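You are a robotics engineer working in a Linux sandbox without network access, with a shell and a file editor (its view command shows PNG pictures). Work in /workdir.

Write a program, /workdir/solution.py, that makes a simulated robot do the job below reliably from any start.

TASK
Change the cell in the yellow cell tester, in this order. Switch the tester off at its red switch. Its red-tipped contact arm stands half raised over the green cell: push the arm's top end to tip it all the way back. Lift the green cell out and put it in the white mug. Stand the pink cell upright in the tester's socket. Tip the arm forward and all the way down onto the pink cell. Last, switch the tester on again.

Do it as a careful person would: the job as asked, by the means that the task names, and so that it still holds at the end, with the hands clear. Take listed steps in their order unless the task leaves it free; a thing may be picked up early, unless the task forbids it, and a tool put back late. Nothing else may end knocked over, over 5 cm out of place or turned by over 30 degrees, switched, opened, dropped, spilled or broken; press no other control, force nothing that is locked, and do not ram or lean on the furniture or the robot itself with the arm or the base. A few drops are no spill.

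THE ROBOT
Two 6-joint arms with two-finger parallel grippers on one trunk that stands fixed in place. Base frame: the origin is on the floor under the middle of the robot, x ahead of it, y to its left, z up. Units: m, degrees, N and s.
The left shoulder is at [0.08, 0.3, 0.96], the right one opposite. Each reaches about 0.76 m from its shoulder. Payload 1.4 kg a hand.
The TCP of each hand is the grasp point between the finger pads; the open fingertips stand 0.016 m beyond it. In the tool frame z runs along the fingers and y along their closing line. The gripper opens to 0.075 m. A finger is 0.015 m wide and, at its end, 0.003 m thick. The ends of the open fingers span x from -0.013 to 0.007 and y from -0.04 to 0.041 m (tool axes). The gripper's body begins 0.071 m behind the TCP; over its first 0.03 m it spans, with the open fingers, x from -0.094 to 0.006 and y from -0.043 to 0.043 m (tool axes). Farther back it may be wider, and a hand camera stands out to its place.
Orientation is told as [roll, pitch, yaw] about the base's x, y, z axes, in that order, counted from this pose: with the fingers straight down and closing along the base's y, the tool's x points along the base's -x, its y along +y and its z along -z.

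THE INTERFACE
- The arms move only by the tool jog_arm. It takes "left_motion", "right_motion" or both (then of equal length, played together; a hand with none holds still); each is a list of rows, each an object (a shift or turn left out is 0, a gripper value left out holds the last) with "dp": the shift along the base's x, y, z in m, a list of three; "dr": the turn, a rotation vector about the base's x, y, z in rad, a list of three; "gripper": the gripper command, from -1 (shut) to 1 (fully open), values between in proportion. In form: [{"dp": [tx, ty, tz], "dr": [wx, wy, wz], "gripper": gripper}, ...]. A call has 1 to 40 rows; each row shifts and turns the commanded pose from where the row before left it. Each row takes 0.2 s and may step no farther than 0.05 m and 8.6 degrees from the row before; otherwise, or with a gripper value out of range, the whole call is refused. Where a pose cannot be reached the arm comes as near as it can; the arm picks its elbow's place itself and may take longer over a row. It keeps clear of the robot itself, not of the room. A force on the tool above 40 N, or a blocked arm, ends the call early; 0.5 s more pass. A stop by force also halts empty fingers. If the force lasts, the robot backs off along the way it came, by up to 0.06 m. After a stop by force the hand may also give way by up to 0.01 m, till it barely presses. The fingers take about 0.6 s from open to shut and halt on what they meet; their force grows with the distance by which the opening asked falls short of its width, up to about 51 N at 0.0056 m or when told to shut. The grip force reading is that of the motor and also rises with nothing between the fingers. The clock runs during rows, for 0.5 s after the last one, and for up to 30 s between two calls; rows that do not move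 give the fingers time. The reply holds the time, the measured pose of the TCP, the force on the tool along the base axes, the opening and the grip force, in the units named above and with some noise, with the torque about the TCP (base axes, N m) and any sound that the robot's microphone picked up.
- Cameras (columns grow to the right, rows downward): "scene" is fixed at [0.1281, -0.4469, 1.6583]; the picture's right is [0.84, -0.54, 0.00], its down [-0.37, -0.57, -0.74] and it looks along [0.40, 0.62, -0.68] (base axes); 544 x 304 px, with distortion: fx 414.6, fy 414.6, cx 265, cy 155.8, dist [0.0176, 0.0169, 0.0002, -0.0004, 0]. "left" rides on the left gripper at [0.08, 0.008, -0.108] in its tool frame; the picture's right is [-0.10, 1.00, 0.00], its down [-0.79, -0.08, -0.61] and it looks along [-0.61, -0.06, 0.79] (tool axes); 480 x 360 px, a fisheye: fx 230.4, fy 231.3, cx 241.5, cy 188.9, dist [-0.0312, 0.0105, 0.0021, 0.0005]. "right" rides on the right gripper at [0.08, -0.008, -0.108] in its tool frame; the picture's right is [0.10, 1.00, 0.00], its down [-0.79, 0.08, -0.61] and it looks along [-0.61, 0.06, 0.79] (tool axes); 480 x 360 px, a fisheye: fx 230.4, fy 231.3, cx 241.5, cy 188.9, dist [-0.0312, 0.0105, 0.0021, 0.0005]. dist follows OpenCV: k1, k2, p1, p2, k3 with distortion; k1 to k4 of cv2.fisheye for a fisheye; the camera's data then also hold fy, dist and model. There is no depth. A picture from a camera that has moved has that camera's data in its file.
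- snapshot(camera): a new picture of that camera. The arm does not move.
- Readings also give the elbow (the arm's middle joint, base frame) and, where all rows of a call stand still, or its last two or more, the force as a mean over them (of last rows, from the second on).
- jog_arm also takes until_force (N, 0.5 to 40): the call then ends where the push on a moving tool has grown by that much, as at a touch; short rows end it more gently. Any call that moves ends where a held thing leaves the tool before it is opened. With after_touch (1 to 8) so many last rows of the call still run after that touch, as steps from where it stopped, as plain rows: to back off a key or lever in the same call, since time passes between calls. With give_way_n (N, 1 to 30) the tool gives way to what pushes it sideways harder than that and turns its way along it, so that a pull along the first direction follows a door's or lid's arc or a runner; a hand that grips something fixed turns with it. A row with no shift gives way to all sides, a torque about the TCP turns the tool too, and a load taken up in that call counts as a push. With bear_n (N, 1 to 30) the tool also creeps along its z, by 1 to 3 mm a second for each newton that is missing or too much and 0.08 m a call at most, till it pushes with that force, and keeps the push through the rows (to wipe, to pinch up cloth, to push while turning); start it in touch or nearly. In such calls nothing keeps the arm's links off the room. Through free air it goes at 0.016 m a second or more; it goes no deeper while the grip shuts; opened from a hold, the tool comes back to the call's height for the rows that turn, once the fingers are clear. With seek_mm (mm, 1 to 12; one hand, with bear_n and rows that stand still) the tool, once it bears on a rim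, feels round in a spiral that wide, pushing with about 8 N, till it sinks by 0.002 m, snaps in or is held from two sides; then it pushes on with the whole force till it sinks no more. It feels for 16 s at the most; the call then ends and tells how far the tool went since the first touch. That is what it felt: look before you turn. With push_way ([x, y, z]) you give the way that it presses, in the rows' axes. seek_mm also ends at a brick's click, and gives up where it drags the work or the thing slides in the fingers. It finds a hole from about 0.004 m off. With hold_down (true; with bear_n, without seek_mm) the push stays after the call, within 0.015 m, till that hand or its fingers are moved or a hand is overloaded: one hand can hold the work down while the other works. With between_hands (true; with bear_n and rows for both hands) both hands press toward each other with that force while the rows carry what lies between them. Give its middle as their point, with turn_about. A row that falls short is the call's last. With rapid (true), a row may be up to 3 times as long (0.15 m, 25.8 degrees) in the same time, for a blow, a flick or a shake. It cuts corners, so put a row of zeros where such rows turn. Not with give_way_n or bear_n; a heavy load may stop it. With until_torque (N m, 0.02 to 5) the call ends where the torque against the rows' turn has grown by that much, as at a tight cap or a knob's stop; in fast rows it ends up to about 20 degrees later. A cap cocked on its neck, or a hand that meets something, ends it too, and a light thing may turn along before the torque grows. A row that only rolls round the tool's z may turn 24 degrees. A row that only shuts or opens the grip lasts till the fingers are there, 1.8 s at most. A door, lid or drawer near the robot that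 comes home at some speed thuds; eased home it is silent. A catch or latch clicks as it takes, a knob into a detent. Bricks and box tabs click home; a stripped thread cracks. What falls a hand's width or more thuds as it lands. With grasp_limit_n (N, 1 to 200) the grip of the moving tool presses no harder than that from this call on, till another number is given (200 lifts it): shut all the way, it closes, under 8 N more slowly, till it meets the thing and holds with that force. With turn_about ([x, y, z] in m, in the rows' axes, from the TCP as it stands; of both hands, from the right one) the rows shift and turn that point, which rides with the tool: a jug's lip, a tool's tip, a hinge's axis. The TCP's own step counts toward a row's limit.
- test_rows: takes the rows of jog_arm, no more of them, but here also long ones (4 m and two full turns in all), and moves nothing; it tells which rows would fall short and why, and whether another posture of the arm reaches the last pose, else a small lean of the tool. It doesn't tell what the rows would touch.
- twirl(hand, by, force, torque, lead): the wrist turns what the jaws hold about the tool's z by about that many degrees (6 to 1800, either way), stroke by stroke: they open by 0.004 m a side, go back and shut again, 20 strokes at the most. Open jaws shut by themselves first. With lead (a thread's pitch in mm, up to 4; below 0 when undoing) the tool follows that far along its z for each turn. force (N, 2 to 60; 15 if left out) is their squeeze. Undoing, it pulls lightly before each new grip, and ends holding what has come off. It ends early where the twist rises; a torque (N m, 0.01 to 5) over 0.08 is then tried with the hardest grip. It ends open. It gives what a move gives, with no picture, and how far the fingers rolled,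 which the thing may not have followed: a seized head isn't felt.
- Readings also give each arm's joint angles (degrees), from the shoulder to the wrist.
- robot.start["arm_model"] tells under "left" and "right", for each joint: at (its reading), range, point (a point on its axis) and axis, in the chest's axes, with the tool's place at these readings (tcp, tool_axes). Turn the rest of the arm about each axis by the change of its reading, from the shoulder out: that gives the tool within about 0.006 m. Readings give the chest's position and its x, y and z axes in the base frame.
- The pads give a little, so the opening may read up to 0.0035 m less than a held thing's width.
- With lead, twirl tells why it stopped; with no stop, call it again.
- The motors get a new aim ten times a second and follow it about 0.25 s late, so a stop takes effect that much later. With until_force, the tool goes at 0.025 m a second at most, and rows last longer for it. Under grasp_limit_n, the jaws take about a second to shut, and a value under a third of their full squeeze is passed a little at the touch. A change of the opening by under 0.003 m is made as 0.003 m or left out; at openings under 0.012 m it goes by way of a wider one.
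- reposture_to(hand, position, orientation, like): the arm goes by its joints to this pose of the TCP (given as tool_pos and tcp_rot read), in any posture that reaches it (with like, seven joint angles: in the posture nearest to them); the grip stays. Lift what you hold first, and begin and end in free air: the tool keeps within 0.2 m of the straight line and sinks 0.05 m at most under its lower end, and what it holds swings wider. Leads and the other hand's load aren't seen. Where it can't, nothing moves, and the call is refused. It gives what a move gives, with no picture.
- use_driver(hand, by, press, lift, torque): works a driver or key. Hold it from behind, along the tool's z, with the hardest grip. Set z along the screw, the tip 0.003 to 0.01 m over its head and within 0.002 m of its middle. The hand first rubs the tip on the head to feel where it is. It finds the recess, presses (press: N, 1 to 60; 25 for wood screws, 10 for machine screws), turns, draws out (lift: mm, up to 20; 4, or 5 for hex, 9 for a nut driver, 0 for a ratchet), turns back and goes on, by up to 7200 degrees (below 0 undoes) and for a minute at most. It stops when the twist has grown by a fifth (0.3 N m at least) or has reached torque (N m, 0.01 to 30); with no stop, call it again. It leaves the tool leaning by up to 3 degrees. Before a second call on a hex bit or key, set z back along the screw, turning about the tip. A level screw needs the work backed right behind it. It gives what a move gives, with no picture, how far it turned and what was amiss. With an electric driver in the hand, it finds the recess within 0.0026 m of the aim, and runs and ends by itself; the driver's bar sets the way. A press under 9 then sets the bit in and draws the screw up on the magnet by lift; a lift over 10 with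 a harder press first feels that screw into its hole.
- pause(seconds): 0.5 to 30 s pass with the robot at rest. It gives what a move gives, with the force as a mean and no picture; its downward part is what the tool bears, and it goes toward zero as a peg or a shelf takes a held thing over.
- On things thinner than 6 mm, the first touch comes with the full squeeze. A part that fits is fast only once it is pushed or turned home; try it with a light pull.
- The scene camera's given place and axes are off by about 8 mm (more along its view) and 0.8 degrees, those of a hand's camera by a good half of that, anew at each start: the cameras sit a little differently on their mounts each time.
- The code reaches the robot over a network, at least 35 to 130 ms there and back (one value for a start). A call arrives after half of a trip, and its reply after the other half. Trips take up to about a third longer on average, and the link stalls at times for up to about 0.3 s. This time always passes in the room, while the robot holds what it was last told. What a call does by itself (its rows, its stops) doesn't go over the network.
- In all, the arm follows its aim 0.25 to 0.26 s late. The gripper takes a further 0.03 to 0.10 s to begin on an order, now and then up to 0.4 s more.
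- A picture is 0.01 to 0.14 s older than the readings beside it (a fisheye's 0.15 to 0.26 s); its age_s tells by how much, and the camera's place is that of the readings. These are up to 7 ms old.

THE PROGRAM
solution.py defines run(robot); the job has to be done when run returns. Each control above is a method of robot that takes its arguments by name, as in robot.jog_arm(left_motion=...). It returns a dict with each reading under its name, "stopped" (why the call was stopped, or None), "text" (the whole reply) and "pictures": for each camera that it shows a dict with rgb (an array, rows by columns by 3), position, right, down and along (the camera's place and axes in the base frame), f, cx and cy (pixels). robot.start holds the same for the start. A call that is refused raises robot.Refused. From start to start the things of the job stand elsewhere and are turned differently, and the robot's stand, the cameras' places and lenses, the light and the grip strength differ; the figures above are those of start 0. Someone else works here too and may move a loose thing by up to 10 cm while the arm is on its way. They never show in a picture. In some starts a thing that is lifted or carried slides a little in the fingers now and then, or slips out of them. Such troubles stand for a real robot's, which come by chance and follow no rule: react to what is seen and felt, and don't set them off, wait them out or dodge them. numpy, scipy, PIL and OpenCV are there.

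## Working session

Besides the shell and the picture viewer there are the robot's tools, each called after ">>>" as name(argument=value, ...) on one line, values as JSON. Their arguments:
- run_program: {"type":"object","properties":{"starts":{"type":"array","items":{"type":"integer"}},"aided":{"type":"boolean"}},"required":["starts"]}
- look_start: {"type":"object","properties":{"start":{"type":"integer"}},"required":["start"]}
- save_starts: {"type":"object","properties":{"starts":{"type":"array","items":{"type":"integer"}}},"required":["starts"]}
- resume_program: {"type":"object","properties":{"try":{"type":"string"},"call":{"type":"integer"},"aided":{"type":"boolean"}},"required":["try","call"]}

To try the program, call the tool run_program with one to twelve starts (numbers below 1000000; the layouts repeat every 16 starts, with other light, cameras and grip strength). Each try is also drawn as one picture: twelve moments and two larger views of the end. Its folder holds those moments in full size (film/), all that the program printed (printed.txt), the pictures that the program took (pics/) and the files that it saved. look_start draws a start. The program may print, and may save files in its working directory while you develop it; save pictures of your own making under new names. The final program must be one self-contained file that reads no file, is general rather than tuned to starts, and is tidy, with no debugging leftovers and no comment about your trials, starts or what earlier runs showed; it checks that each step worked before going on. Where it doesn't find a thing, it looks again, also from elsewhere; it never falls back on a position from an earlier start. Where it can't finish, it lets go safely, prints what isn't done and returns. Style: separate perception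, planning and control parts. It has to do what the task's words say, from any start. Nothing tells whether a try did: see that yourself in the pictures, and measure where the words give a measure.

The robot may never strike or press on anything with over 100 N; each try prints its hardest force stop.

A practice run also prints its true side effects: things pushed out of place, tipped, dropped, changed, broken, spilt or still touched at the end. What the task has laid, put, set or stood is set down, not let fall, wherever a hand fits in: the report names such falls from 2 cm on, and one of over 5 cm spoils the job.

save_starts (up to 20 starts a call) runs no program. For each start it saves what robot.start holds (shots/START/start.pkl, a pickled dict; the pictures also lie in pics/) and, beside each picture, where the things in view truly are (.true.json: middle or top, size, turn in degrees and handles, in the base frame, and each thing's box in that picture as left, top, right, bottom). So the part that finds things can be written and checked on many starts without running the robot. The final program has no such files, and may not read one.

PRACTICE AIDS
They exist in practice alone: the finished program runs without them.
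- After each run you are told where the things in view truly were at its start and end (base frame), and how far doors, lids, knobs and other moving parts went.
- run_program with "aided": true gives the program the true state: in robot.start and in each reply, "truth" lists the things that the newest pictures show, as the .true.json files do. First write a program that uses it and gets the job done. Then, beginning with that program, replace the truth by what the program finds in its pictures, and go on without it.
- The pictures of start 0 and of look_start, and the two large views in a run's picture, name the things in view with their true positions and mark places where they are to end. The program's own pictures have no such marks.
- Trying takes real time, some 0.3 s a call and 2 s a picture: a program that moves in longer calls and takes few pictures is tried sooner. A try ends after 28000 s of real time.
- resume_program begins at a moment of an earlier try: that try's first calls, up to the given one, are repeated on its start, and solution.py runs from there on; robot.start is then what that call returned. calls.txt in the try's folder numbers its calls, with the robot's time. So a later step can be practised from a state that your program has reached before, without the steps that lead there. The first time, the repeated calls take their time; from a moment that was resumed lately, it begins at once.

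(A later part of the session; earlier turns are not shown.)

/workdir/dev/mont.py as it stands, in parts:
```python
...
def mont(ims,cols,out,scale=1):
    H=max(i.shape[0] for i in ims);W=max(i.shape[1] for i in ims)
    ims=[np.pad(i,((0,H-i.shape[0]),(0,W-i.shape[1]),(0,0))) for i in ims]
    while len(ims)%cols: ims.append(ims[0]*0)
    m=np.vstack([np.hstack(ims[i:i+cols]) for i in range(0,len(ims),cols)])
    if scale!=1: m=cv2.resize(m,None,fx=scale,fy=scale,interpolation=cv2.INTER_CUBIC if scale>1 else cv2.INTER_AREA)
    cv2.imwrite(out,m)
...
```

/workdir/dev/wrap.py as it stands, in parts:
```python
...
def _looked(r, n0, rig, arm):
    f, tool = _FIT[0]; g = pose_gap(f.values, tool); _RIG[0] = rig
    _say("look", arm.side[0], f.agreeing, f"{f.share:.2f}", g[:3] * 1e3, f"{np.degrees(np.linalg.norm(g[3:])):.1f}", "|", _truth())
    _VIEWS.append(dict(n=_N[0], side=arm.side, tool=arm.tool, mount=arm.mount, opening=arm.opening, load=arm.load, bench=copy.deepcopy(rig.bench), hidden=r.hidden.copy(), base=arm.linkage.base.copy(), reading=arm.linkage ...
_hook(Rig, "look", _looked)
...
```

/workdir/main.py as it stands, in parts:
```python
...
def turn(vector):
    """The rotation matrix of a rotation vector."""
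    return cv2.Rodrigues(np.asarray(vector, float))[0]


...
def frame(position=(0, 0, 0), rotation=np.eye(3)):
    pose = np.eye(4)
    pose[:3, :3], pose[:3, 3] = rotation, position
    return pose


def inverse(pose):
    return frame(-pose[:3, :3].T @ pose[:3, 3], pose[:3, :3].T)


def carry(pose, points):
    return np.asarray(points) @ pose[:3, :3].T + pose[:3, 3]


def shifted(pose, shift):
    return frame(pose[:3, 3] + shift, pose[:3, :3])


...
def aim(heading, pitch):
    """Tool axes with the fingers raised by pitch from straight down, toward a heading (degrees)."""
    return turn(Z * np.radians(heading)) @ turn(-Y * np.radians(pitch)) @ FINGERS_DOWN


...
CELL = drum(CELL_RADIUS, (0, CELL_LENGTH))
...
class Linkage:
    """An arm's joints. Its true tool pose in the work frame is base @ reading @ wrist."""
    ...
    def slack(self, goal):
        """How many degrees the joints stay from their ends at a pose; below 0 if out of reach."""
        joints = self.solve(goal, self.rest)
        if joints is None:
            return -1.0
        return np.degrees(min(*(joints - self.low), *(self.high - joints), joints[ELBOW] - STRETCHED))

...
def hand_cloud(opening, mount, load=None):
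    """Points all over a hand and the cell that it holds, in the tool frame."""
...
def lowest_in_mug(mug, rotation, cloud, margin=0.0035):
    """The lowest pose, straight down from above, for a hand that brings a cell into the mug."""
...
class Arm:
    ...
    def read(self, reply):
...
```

```bash
cd /workdir; cat runs/006_start0/trace.txt | cut -c1-170; sed -i 's/bench=copy.deepcopy(rig.bench)/bench=copy.deepcopy(vars(rig.bench))/' dev/wrap.py
```

```text
[2] mount True [3.3 0.6 0.6]
[2] search (105, 0.91, '[629.6 -32.7 861.2]')
[4] mount True [-6.7  2.9  1.3]
[4] search (105, 0.83, '[632.  -28.1 858.9]')
[5] look l 104 0.90 [-0.1 -0.2  0.5] 0.1 | switch=44.0 arm=44.9 c630,-30,943 m615,-178,907 c504,202,893 c550,160,893
[6] look r 109 0.84 [ 0.2  0.4 -0.2] 0.0 | switch=44.0 arm=44.9 c630,-30,943 m615,-178,907 c504,202,893 c550,160,893
[6] find white None
[6] find white [ -15.4 -130.     1.1] 56 0.95
[6] find pink [-125.3  231.9    0.1] 29 1.00
[6] find pink [-126.5  234.7   -0.5] 19 1.00
[6] find blue [-80.6 189.    0.3] 15 0.56
[6] find blue [-80.  187.4   0.1] 17 0.89
[6] measure contact None
[6] ===== switch the tester off
[8] grip l 0 0.0
[9] travel l [-100.4   52.   113.6] h-15 p45 gap [-1.2  1.7  0.6] 0.2 F[-0.2  0.8  0.8]
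[10] look l 239 0.92 [ 1.3 -0.3 -1.1] 1.7 | switch=44.0 arm=44.9 c630,-30,943 m615,-178,907 c504,202,893 c550,160,893
[11] slide l [-69.7  43.7  81.7] h-15 p45 gap [ 0.3 -1.3  0.6] 0.2 F[-6.3  3.3 -0.8]
[12] look l 261 0.91 [-1.5 -2.4 -0.3] 0.2 | switch=44.0 arm=44.9 c630,-30,943 m615,-178,907 c504,202,893 c550,160,893
[13] settle 1 gap [-0.3  0.5 -1.1] 0.8 F[ 0.7 -0.2  0.9]
[14] SOUND heard click
[14] slide l [-87.4  43.7  64.1] h-15 p45 gap [-1.2  0.8 -1.3] 0.3 F[ 5.8 -3.3  1.7]
[24] press 10 gap [-1.6  0.9 -1. ] 0.5 F[ 0.7 -0.9  2.3] along 1.9
[25] slide l [-113.2   51.2  100.2] h-15 p45 gap [ 0.8 -0.8  4.3] 0.7 F[ 4.8 -2.6  1.7]
[26] look l 222 0.93 [ 1.6  2.4 -0.5] 0.2 | switch=-0.0 arm=44.5 c630,-30,943 m615,-178,907 c504,202,893 c550,160,893
[27] look r 110 0.87 [0.6 0.9 0.7] 0.5 | switch=-0.0 arm=44.5 c630,-30,943 m615,-178,907 c504,202,893 c550,160,893
[27] measure lever 26.0
[27] lit False
[27] lit False
[27] ===== tip the contact arm back
[28] travel l [-189.5  282.   219.5] h-16 p38 gap [ 1.8 -1.3  2. ] 0.6 F[ 2.6 -0.5  0.3]
[30] grip r 0 0.0
[31] travel r [-69.6 -12.  170. ] h12 p75 gap [ 0.9 -0.   4.2] 0.7 F[-0.2 -0.4  1.8]
[32] look r 150 0.96 [-1.   0.  -3.7] 0.4 | switch=-0.0 arm=44.5 c630,-30,943 m615,-178,907 c504,202,893 c550,160,893
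[33] slide r [-27.1  -3.  158.3] h12 p75 gap [0.9 1.2 2. ] 0.5 F[-5.5 -1.7 -1.1]
[34] look r 158 0.96 [-1.2  3.1 -0.4] 0.1 | switch=-0.0 arm=44.5 c630,-30,943 m615,-178,907 c504,202,893 c550,160,893
[37] settle 3 gap [ 1.1 -0.2  0.3] 1.1 F[-1.4 -0.2  0.2]
[39] slide r [ 28.2  -3.  182.1] h12 p75 gap [ 0.5 -0.4 -0.8] 0.3 F[-6.8 -2.7 -1.6]
[42] press 3 gap [-0.7 -0.3 -1.1] 0.1 F[-4.3 -0.5  1. ] along -0.5
[43] slide r [-18.5 -11.7 195.7] h12 p75 gap [-1.6 -0.6  4.4] 0.3 F[5.8 2.9 0.2]
[44] look r 43 0.91 [ 0.9 -1.7 -1.3] 0.2 | switch=-0.0 arm=100.0 c630,-30,943 m615,-178,907 c504,202,893 c550,160,893
[45] look l 106 0.90 [-2.1 -0.8  1. ] 1.4 | switch=-0.0 arm=100.0 c630,-30,943 m615,-178,907 c504,202,893 c550,160,893
[45] measure contact 95.1
[45] SETBACK the contact arm is not all the way back
[45] ===== put the green cell in the mug
[47] grip r 0.046 0.0455
[48] travel r [-36.7  -3.1 130.8] h5 p55 gap [-1.1 -0.6 -1.2] 0.3 F[ 0.4 -0.   0.7]
[49] look r 269 0.97 [ 1.8 -3.   0.8] 0.5 | switch=-0.0 arm=100.0 c630,-30,943 m615,-178,907 c504,202,893 c550,160,893
[50] slide r [  0.   0. 105.] h5 p55 gap [-0.5  0.6 -0.4] 0.2 F[-7.6 -3.7 -2. ]
[51] look r 320 0.98 [-1.3  3.4  0.1] 0.2 | switch=-0.0 arm=100.0 c630,-30,943 m615,-178,907 c504,202,893 c550,160,893
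[52] settle 1 gap [ 0.  -0.3 -1. ] 0.8 F[-4.3 -1.6 -2.9]
[54] grip r 0 0.0174
[55] slide r [  0.2   0.1 151.3] h4 p55 gap [1.1 0.5 6. ] 0.6 F[-5.9 -3.8 -2.9]
[56] look r 204 0.97 [ 0.7 -0.2 -0.6] 0.2 | switch=-0.0 arm=100.0 c629,-31,982/1 m615,-178,907 c504,202,893 c550,160,893
[56] cell green [-2.8 -1.3 90. ] tilt [1.  0.3] moved [-1.7 -0.3  1.6]
[57] travel r [ -37.6 -128.1  181.2] h14 p50 gap [1.9 0.7 4.3] 0.8 F[5.2 1.9 2.2]
[58] look r 185 0.86 [ 0.2 -0.   0.5] 0.6 | switch=-0.0 arm=100.0 c588,-159,1014/7 m615,-178,907 c504,202,893 c550,160,893
[58] find white [ -15.8 -129.5    0.3] 66 0.99
[59] slide r [  -8.  -127.6  163.2] h14 p50 gap [-2.2  0.  -1. ] 0.2 F[-7.2 -1.3 -2.4]
[60] look r 155 0.83 [-0.3  0.7  0.4] 0.1 | switch=-0.0 arm=100.0 c622,-157,1002/5 m615,-178,907 c504,202,893 c550,160,893
[60] find white [ -15.7 -129.5    0.2] 69 0.97
[62] settle 2 gap [0.1 0.3 1. ] 0.5 F[-1.4  0.9 -1.7]
[63] slide r [  -7.9 -127.6   82.8] h14 p50 gap [ 0.2 -0.4 -1. ] 0.1 F[0.8 0.8 2.3]
[64] press 1 gap [ 0.3 -0.1  0. ] 0.1 F[0.4 1.3 1.2] along -0.0
[66] grip r 0.0234 0.0232
[67] slide r [  -7.6 -126.6  152. ] h14 p50 gap [-1.4 -0.7 -3.7] 0.6 F[-5.2 -1.3 -2.4]
[67] ===== stand the pink cell in the socket
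[68] travel r [-192.2 -216.4  223. ] h19 p38 gap [-0.6  0.2 -3.5] 1.2 F[4.1 1.3 2.2]
[70] grip l 0.046 0.0464
[71] travel l [-163.3  240.6   74.6] h-13 p60 gap [0.2 0.1 2.8] 0.7 F[-0.1  0.2  2.5]
[72] look l 120 0.92 [1.5 0.6 0.4] 0.4 | switch=-0.0 arm=100.0 c618,-159,897 m615,-178,907 c504,202,893 c550,160,893
[72] find pink [-128.7  233.1    1.5] 61 1.00
[73] slide l [-128.7  233.1   53.5] h-13 p60 gap [-2.7  0.5 -3.4] 0.4 F[-3.3 -0.2  0.7]
[74] look l 125 0.93 [-0.3 -1.2 -0.1] 0.3 | switch=-0.0 arm=100.0 c618,-159,897 m615,-178,907 c504,202,893 c550,160,893
[74] find pink [-127.4  233.1    1.6] 79 1.00
[75] settle 1 gap [ 1.  -0.5 -0.5] 0.7 F[ 2.4 -1.  -1.1]
[77] grip l 0 0.0174
[78] slide l [-128.3  233.5   84. ] h-13 p59 gap [1.5 0.3 3.3] 0.5 F[-0.9  1.  -2.1]
[80] travel l [ -0.8   0.7 151.4] h-30 p59 gap [ 0.1 -0.5 -0.4] 0.4 F[0.2 1.6 0.5]
[81] travel r [-125.7  -77.4  211.1] h37 p45 gap [-0.8 -0.7 -0. ] 0.2 F[-4.  -1.4 -1.9]
[82] look r 187 0.91 [ 0.  -4.7  0.5] 0.4 | switch=-0.0 arm=100.0 c618,-159,897 m615,-178,907 c632,-30,988/1 c550,160,893
[83] look l 196 0.92 [ 1.  -0.4 -4.1] 0.2 | switch=-0.0 arm=100.0 c618,-159,897 m615,-178,907 c632,-30,988/1 c550,160,893
[84] look r 187 0.91 [ 0.1 -0.3 -0. ] 0.1 | switch=-0.0 arm=100.0 c618,-159,897 m615,-178,907 c632,-30,988/1 c550,160,893
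[84] cell pink [ 2.  -0.2 95.6] tilt [-0.5 -0.7] moved [ 1.3 -0.4  0.3]
[86] settle 2 gap [ 0.2  0.2 -0.7] 1.4 F[-8.   4.2 -1.7]
[87] look l 233 0.95 [-0.4 -0.3  0.5] 0.2 | switch=-0.0 arm=100.0 c618,-159,897 m615,-178,907 c630,-31,972/2 c550,160,893
[88] look r 177 0.89 [0.  0.1 0. ] 0.1 | switch=-0.0 arm=100.0 c618,-159,897 m615,-178,907 c630,-31,972/2 c550,160,893
[88] cell pink [-0.4 -0.8 80. ] tilt [ 0.8 -0.1] moved [ 0.1 -0.2 -0.2]
[89] slide l [ -1.5   1.4 101.4] h-31 p59 gap [-2.4  0.5 -2.4] 0.3 F[ 8.3 -5.1  2.2]
[99] press 10 gap [ 0.2  0.1 -1.4] 0.2 F[-2.5  0.9  1.1] along 1.4
[100] look l 314 0.86 [-0.5 -1.   0.3] 0.2 | switch=-0.0 arm=100.0 c618,-159,897 m615,-178,907 c630,-31,943/1 c550,160,893
[102] grip l 0.046 0.0464
[103] slide l [-35.4  19.8 126.4] h-31 p59 gap [-1.3  0.2  1.4] 0.1 F[ 5.5 -3.6  0.6]
[104] look l 276 0.90 [-0.5 -0.7 -0.9] 0.1 | switch=-0.0 arm=100.0 c618,-159,897 m615,-178,907 c629,-31,943 c550,160,893
[104] ===== lower the contact arm onto the pink cell
[105] travel l [-190.7  278.1  216.9] h-17 p37 gap [-0.4  1.9 -0.5] 0.7 F[ 3.5 -1.5  1.4]
[107] grip r 0.036 0.0362
[108] travel r [ -6.    0.  194.9] h0 p70 gap [-0.2  0.  -1.4] 0.4 F[-5.1 -3.7 -1.3]
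[109] look r 20 0.95 [ 3.   1.3 -4.9] 0.8 | switch=-0.0 arm=100.0 c618,-159,897 m615,-178,907 c629,-31,943 c550,160,893
[110] slide r [ 36.2   0.  179.5] h0 p70 gap [0.6 0.  0.5] 0.3 F[-7.9 -4.1 -2.4]
[111] look r 22 1.00 [ 0.4  5.9 -1.9] 0.6 | switch=-0.0 arm=100.0 c618,-159,897 m615,-178,907 c629,-31,943 c550,160,893
[111] settle 0 gap [0.6 0.  0.5] 0.3 F[-7.9 -4.1 -2.4]
[113] grip r 0 0.0159
[115] slide r [-17.2   0.  151.7] h0 p70 gap [ -7.1   0.5 -14.2] 3.0 F[5.5 1.8 2.3]
[117] grip r 0.036 0.036
[118] slide r [-55.2   1.3 175.4] h-0 p72 gap [-2.7 -1.9  0.3] 0.4 F[2.4 1.8 0.2]
[119] look r 107 0.91 [-0.9  1.4 -1.8] 1.1 | switch=-0.0 arm=50.1 c618,-159,897 m615,-178,907 c630,-30,943 c550,160,893
[120] look l 105 0.90 [-0.3  3.9  1.4] 0.8 | switch=-0.0 arm=50.1 c618,-159,897 m615,-178,907 c630,-30,943 c550,160,893
[120] measure contact 50.0
[122] grip r 0 0.0
[123] travel r [-29.7 -11.2 202.5] h12 p65 gap [ 0.4 -0.3  2.5] 0.4 F[-5.8 -2.1 -1.8]
[124] look r 76 0.99 [-1.3  3.1  0.4] 0.6 | switch=-0.0 arm=50.1 c618,-159,897 m615,-178,907 c630,-30,943 c550,160,893
[125] slide r [ 10.3  -2.8 183.5] h12 p65 gap [1.3 0.1 1.2] 0.4 F[-6.4 -3.7 -2.1]
[126] look r 62 0.95 [ 0.2  0.  -0.9] 0.1 | switch=-0.0 arm=50.1 c618,-159,897 m615,-178,907 c630,-30,943 c550,160,893
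[128] settle 2 gap [ 0.2 -0.4 -0.7] 0.6 F[3.4 1.9 1.1]
[130] SOUND heard click
[130] slide r [-27.1  -2.8 137.8] h12 p65 gap [-0.8 -1.1 -1.3] 0.1 F[4.9 2.4 0. ]
[140] press 10 gap [ 0.7  0.6 -1.2] 0.2 F[-2.8 -2.2 -0.4] along 1.2
[141] slide r [-67.7 -11.6 163.1] h12 p65 gap [-0.3 -0.4  0.5] 0.3 F[4.2 2.4 0.4]
[142] look r 196 0.96 [ 0.8 -2.7  0.1] 0.2 | switch=-0.0 arm=0.3 c618,-159,897 m615,-178,907 c630,-30,943 c550,160,893
[143] look l 103 0.90 [0.5 2.  0.5] 0.3 | switch=-0.0 arm=0.3 c618,-159,897 m615,-178,907 c630,-30,943 c550,160,893
[143] measure contact 1.2
[143] ===== switch the tester on
[144] travel r [-193.3 -219.4  221.4] h17 p38 gap [ 1.3 -0.8 -0.6] 0.3 F[-0.4  0.5 -2.6]
[146] grip l 0 0.0
[147] travel l [-150.4   53.8   62.1] h-15 p55 gap [-0.5  0.2 -2. ] 0.5 F[ 1.7 -0.3  1.7]
[148] look l 164 0.94 [1.5 1.1 2.1] 1.2 | switch=-0.0 arm=0.3 c618,-159,897 m615,-178,907 c630,-30,943 c550,160,893
[149] slide l [-114.9   44.2   36.3] h-15 p55 gap [-0.8 -1.1 -1.8] 0.5 F[-3.4  2.6  1.4]
[150] look l 155 0.92 [-1.8 -3.  -0.8] 0.3 | switch=-0.0 arm=0.3 c618,-159,897 m615,-178,907 c630,-30,943 c550,160,893
[154] settle 4 gap [ 1.2 -0.5 -0.6] 0.5 F[-0.1 -0.1 -0.7]
[155] slide l [-95.1  44.2  56.1] h-15 p55 gap [11.  -1.3 11. ] 3.2 F[-8.4  4.4 -0.7]
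[158] SOUND heard click
[158] press 3 gap [-3.4 -0.5 -2.2] 0.6 F[-4.2  2.4  1.4] along -4.0
[159] slide l [-131.    54.4   80.2] h-15 p56 gap [-0.8  0.6 -0.7] 0.2 F[ 3.9 -1.4 -0.4]
[160] look l 183 0.94 [-2.5 -0.2 -0.4] 1.5 | switch=44.0 arm=0.3 c618,-159,897 m615,-178,907 c633,-30,943 c550,160,893
[161] look r 109 0.85 [-1.4 -0.1  2.7] 1.3 | switch=44.0 arm=0.3 c618,-159,897 m615,-178,907 c633,-30,943 c550,160,893
[161] measure lever 69.3
[161] lit True
[161] lit True
[162] travel l [-193.4  282.   219.6] h-16 p38 gap [-1.1 -0.2 -2. ] 0.6 F[ 1.  -1.9 -2. ]
[162] end 797 s real 14 cpu
```

View /workdir/runs/006_start0/film.png

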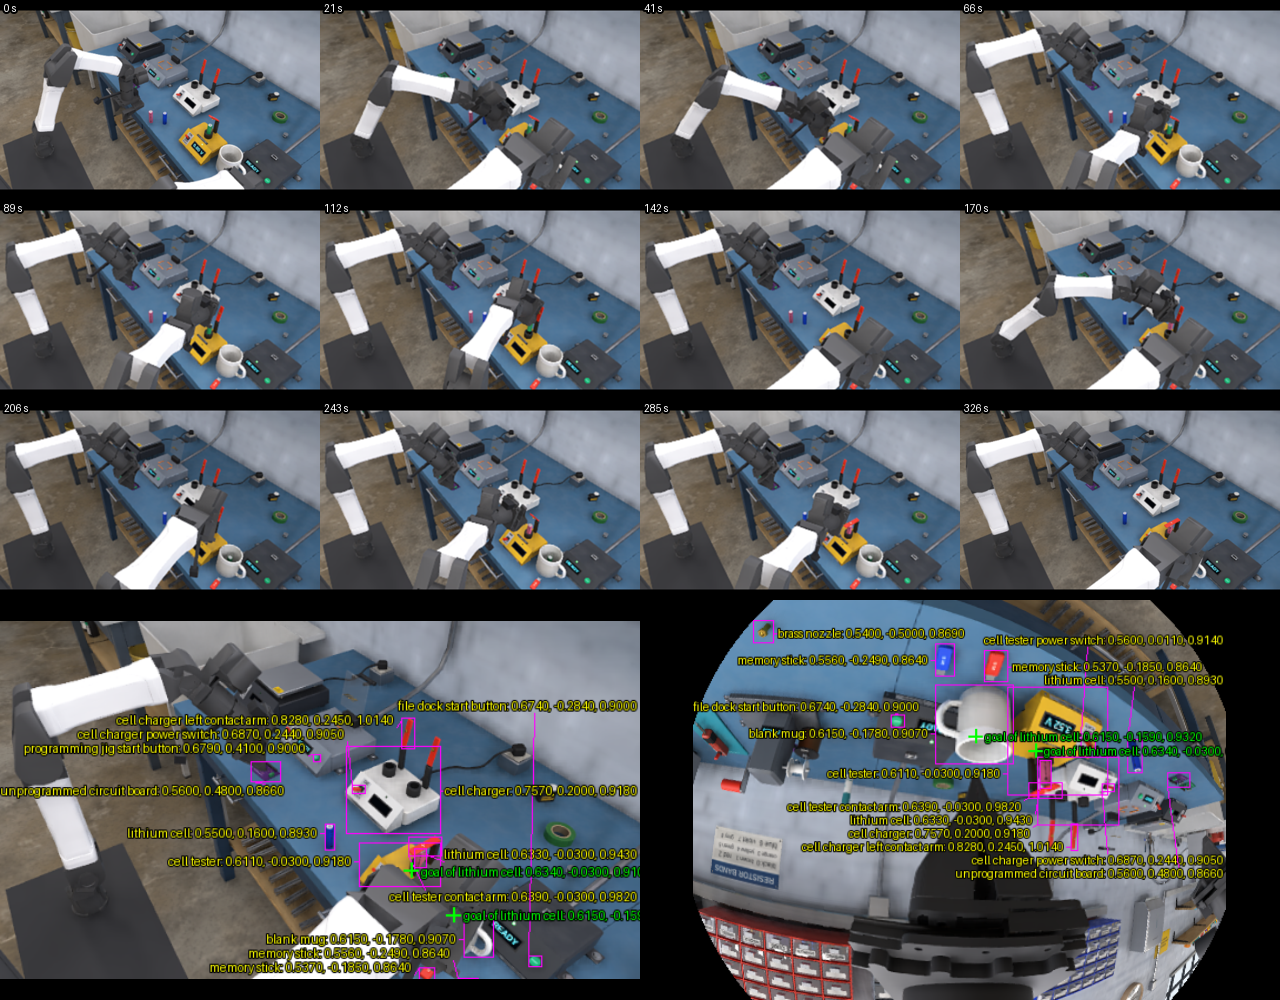

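```bash
cd /workdir; head -20 runs/006_start0/calls.txt | cut -c1-150; python3 - <<'E'
import os,glob
f=sorted(glob.glob('/workdir/runs/006_start0/pics/*.png')); print(len(f))
E
cat > dev/t10.py <<'E'
import pickle
exec(open('/workdir/main.py').read())
np.set_printoptions(precision=1,suppress=True,linewidth=170)
st=pickle.load(open('/workdir/shots/0/start.pkl','rb'))
L=Linkage(st,'right'); L.base=frame([-.63,.03,-.86]); mount=frame([.08,-.008,-.108],turn(-Y*.66))
mug=np.array([-.015,-.129,0])
for gp in (55,):
  for depth in (.010,.006):
    load=inverse(frame([0,0,.065-depth],aim(0,gp)))
    for op in (.0234,.0214):
      cloud=hand_cloud(op,mount,load)
      for p in range(20,66,5):
        T=lowest_in_mug(mug,aim(14,p),cloud); print(depth,op,p,(T[:3,3]-mug)*1e3,'foot',round(carry(T@load,CELL)[:,2].min()*1e3,1),'slack',round(L.slack(T)),round(L.slack(shifted(T,Z*.09))),round(L.slack(shifted(T,Z*.04))))
E
python3 dev/t10.py
```

```text
1 4.2 s jog_arm
2 4.3 s snapshot
3 9.1 s jog_arm
4 9.2 s snapshot
5 9.6 s snapshot
6 9.7 s snapshot
7 15.5 s jog_arm
8 16.3 s jog_arm
9 21.4 s jog_arm
10 21.5 s snapshot
11 24.8 s jog_arm
12 24.9 s snapshot
13 25.9 s jog_arm
14 31.2 s jog_arm
15 32.2 s jog_arm
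16 33.2 s jog_arm
17 34.2 s jog_arm
18 35.2 s jog_arm
19 36.2 s jog_arm
20 37.3 s jog_arm
41
0.01 0.0234 20 [ 7.8  1.9 88.6] foot 38.3 slack -1 -1 -1
0.01 0.0234 25 [ 3.9  1.  75.7] foot 23.4 slack -1 -1 -1
0.01 0.0234 30 [ 2.9  0.7 73.9] foot 20.1 slack -7 -1 -1
0.01 0.0234 35 [ 4.9  1.2 75.9] foot 21.0 slack 18 -1 -3
0.01 0.0234 40 [ 6.8  1.7 78. ] foot 22.5 slack 31 -1 19
0.01 0.0234 45 [ 7.8  1.9 80.3] foot 24.6 slack 41 14 32
0.01 0.0234 50 [ 7.8  1.9 82.8] foot 27.2 slack 50 29 42
0.01 0.0234 55 [ 8.7  2.2 85.3] foot 30.3 slack 57 39 51
0.01 0.0234 60 [ 8.7  2.2 88. ] foot 32.4 slack 64 48 58
0.01 0.0234 65 [ 8.7  2.2 90.7] foot 35.0 slack 70 56 65
0.01 0.0214 20 [ 7.8  1.9 88.6] foot 38.3 slack -1 -1 -1
0.01 0.0214 25 [ 3.9  1.  69.6] foot 17.3 slack -1 -1 -1
0.01 0.0214 30 [ 4.9  1.2 69. ] foot 15.2 slack -7 -1 -1
0.01 0.0214 35 [ 6.8  1.7 71.2] foot 16.4 slack 18 -1 -2
0.01 0.0214 40 [ 9.7  2.4 73.7] foot 18.2 slack 30 -1 19
0.01 0.0214 45 [10.7  2.7 76.4] foot 20.6 slack 41 14 32
0.01 0.0214 50 [11.6  2.9 79.2] foot 23.6 slack 49 28 42
0.01 0.0214 55 [ 7.8  1.9 85.3] foot 30.3 slack 58 40 51
0.01 0.0214 60 [ 8.7  2.2 88. ] foot 32.4 slack 64 48 58
0.01 0.0214 65 [ 8.7  2.2 90.7] foot 35.0 slack 70 56 65
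0.006 0.0234 20 [ 9.7  2.4 93.6] foot 40.0 slack -1 -1 -1
0.006 0.0234 25 [ 5.8  1.5 81.5] foot 25.8 slack -1 -1 -1
0.006 0.0234 30 [ 3.9  1.  73.9] foot 16.5 slack -1 -1 -1
0.006 0.0234 35 [ 4.9  1.2 75.9] foot 17.3 slack 18 -1 -3
0.006 0.0234 40 [ 6.8  1.7 78. ] foot 18.7 slack 31 -1 19
0.006 0.0234 45 [ 7.8  1.9 80.3] foot 20.6 slack 41 14 32
0.006 0.0234 50 [ 7.8  1.9 82.8] foot 23.2 slack 50 29 42
0.006 0.0234 55 [ 8.7  2.2 85.3] foot 26.3 slack 57 39 51
0.006 0.0234 60 [ 8.7  2.2 88. ] foot 28.4 slack 64 48 58
0.006 0.0234 65 [ 8.7  2.2 90.7] foot 31.0 slack 70 56 65
0.006 0.0214 20 [ 9.7  2.4 93.6] foot 40.0 slack -1 -1 -1
0.006 0.0214 25 [ 5.8  1.5 75.7] foot 20.0 slack -1 -1 -1
0.006 0.0214 30 [ 4.9  1.2 69. ] foot 11.6 slack -7 -1 -1
0.006 0.0214 35 [ 6.8  1.7 71.2] foot 12.7 slack 18 -1 -2
0.006 0.0214 40 [ 9.7  2.4 73.7] foot 14.3 slack 30 -1 19
0.006 0.0214 45 [10.7  2.7 76.4] foot 16.7 slack 41 14 32
0.006 0.0214 50 [11.6  2.9 79.2] foot 19.6 slack 49 28 42
0.006 0.0214 55 [ 7.8  1.9 85.3] foot 26.3 slack 58 40 51
0.006 0.0214 60 [ 8.7  2.2 88. ] foot 28.4 slack 64 48 58
0.006 0.0214 65 [ 8.7  2.2 90.7] foot 31.0 slack 70 56 65
```

```bash
cd /workdir; cat > dev/pv.py <<'E'
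import sys,glob,cv2
sys.path.insert(0,'/workdir/dev'); from mont import mont
run=glob.glob(f'/workdir/runs/{sys.argv[1]}*')[0]; ims=[]
for n in sys.argv[4:]:
    f=glob.glob(f'{run}/pics/{int(n):03d}_*.png')[0]; im=cv2.imread(f)
    if 'scene' not in f: im=im[::-1,::-1].copy()
    cv2.putText(im,f.split('/')[-1][:-4],(5,15),0,.5,(0,255,255),1); ims.append(im)
mont(ims,int(sys.argv[2]),'/workdir/my/m.png',float(sys.argv[3]))
E
ls runs/006_start0/pics/*.png | xargs -n1 basename | tr '\n' ' '; python3 dev/pv.py 006 4 0.8 5 6 44 45 58 60 74 87 88 111 142 150
```

```text
000_left.png 000_right.png 000_scene.png 002_left.png 005_right.png 006_left.png 007_right.png 013_left.png 015_left.png 032_left.png 033_right.png 040_right.png 042_right.png 056_right.png 057_left.png 062_right.png 064_right.png 071_right.png 073_right.png 076_right.png 091_left.png 094_left.png 104_right.png 105_left.png 106_right.png 109_left.png 110_right.png 124_left.png 128_left.png 134_right.png 137_right.png 147_right.png 148_left.png 152_right.png 154_right.png 172_right.png 174_left.png 180_left.png 182_left.png 193_left.png 194_right.png Traceback (most recent call last):
  File "/workdir/dev/pv.py", line 5, in <module>
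    f=glob.glob(f'{run}/pics/{int(n):03d}_*.png')[0]; im=cv2.imread(f)
      ~~~~~~~~~~~~~~~~~~~~~~~~~~~~~~~~~~~~~~~~~~~^^^
IndexError: list index out of range
```

View /workdir/my/m.png

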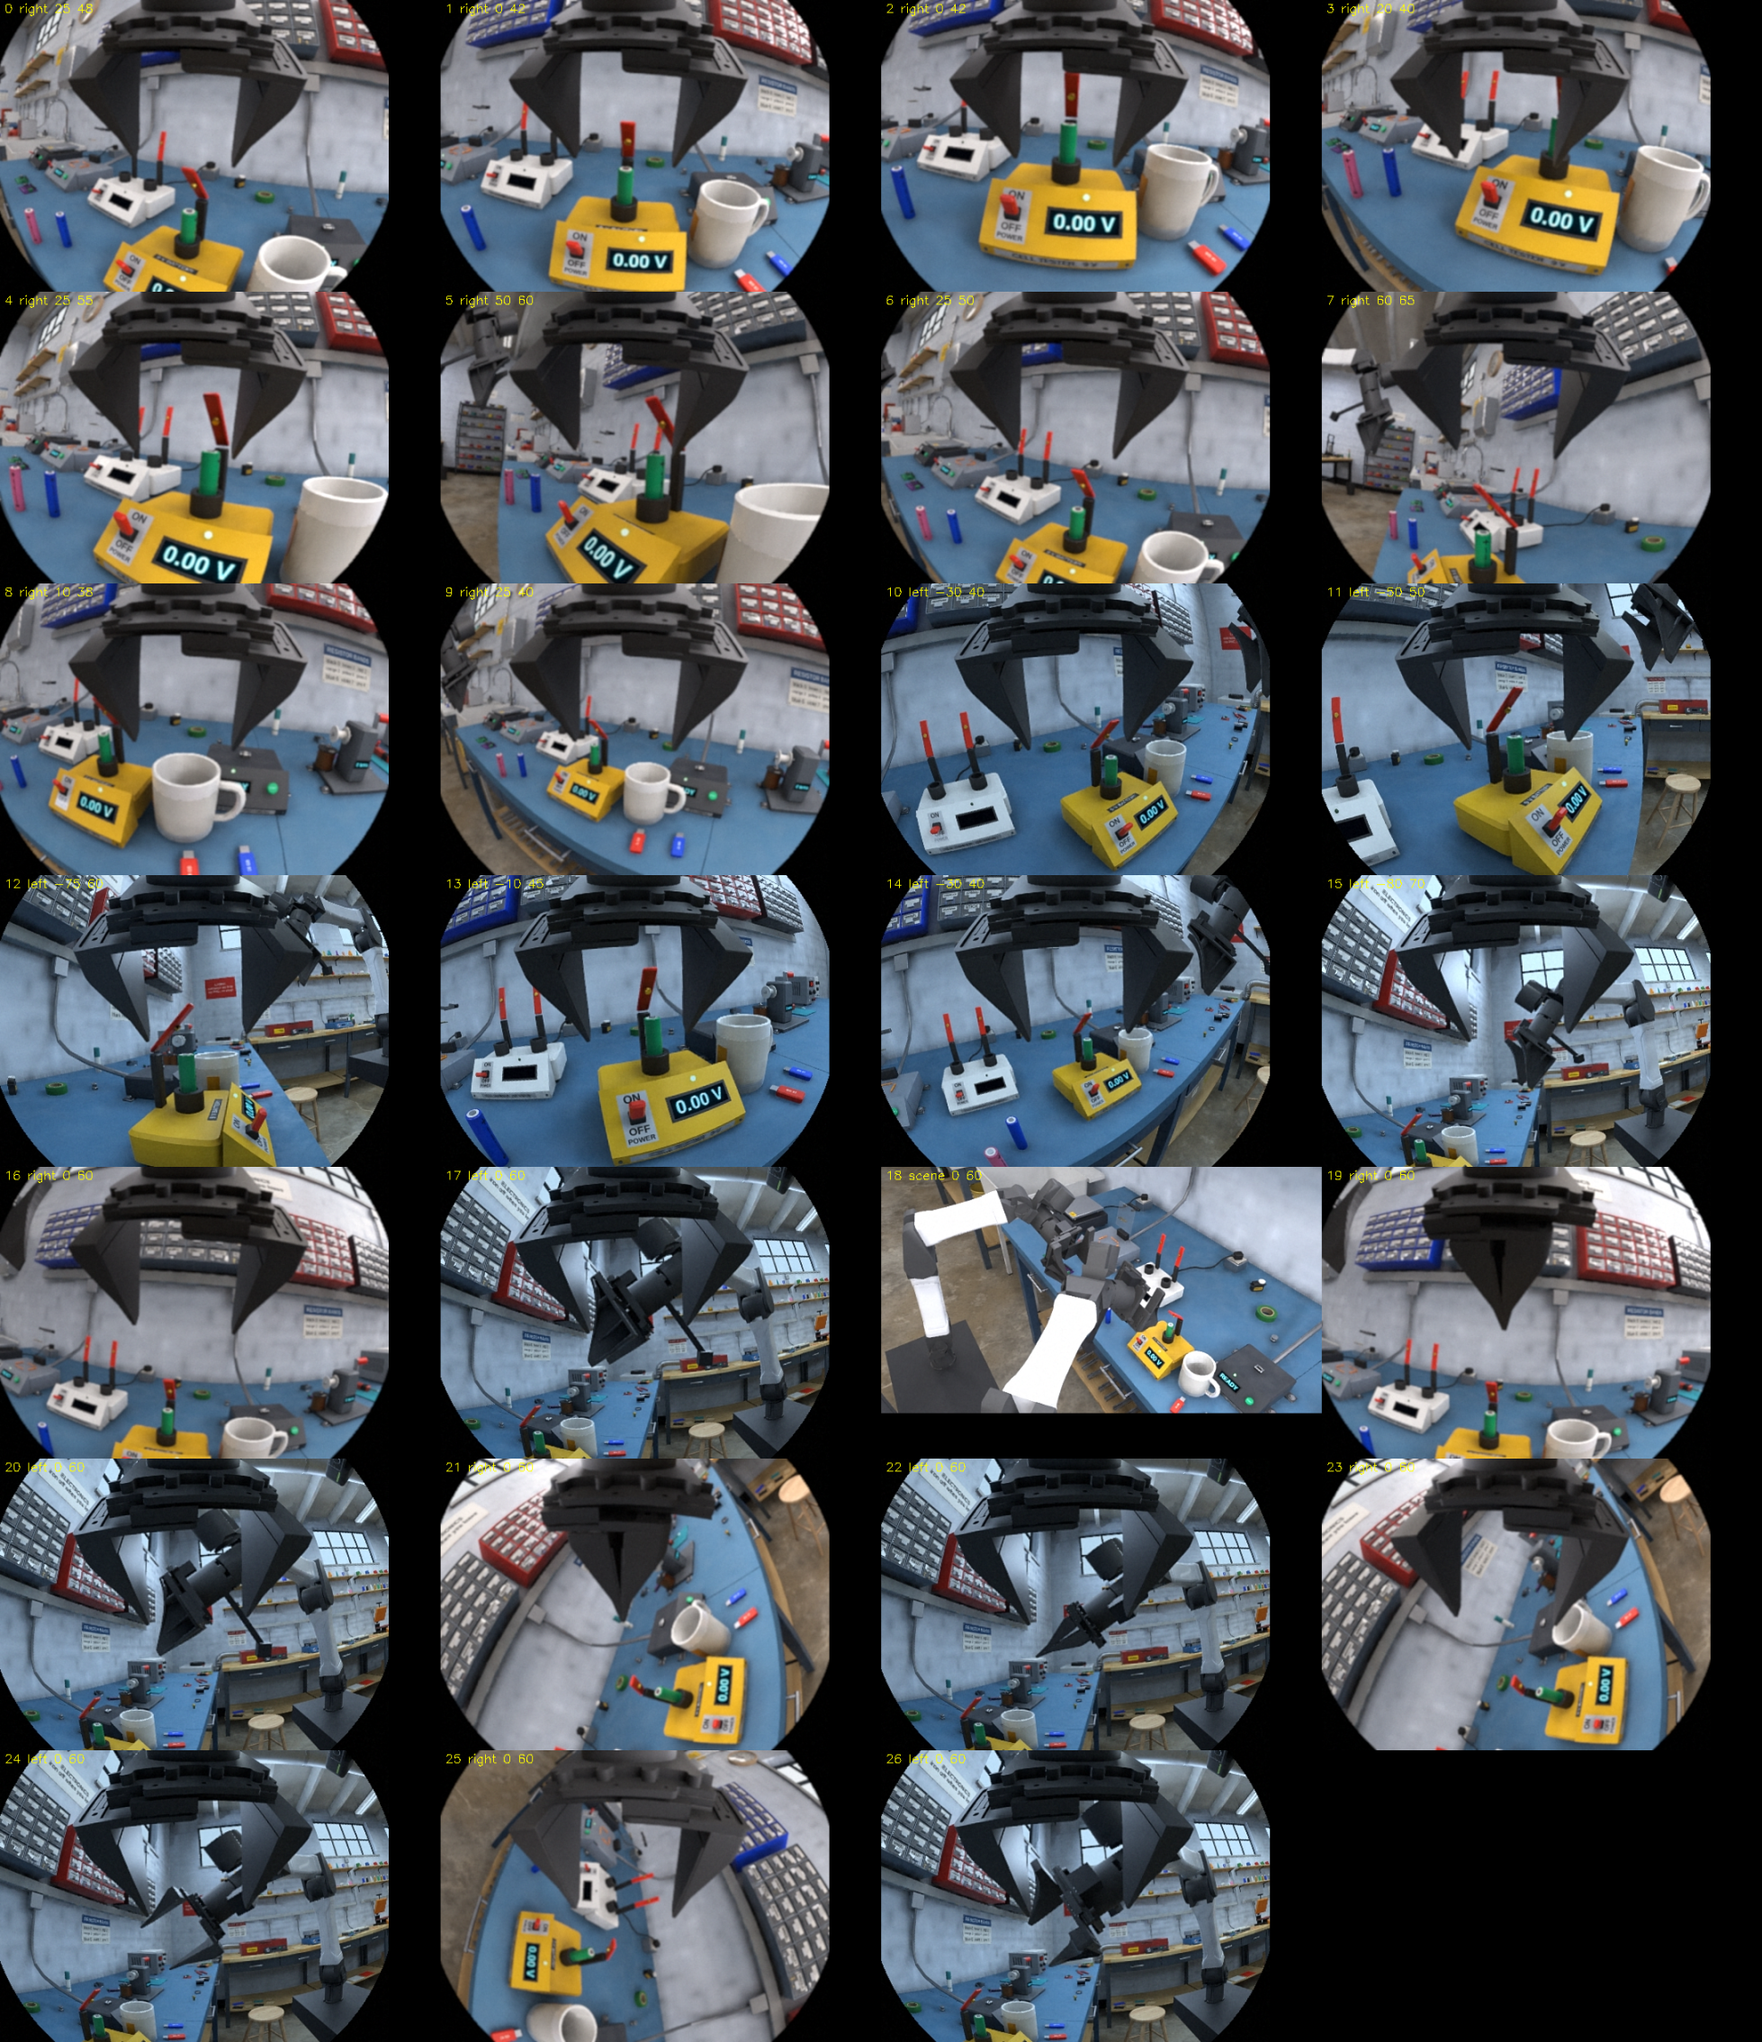

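```bash
cd /workdir; cat > dev/pv.py <<'E'
import sys,glob,cv2,os
sys.path.insert(0,'/workdir/dev'); from mont import mont
if os.path.exists('/workdir/my/m.png'): os.remove('/workdir/my/m.png')
ims=[]
for a in sys.argv[3:]:
    if ':' in a or '_' in a:
        run='/workdir/runs/'+a.replace('_','_start')
        calls=[int(l.split()[0]) for l in open(run+'/calls.txt') if 'snapshot' in l]
        files=dict(zip(calls,[f for f in sorted(glob.glob(run+'/pics/*.png')) if '/000_' not in f])); tag=a; continue
    f=files[int(a)]; im=cv2.imread(f)
    if 'scene' not in f: im=im[::-1,::-1].copy()
    cv2.putText(im,tag+' '+a+f[f.rfind('_'):-4],(5,15),0,.5,(0,255,255),1); ims.append(im)
mont(ims,int(sys.argv[1]),'/workdir/my/m.png',float(sys.argv[2]))
E
python3 dev/pv.py 4 0.8 006_0 5 6 44 45 58 60 74 87 88 111 142 150
```

```text
(no output)
```

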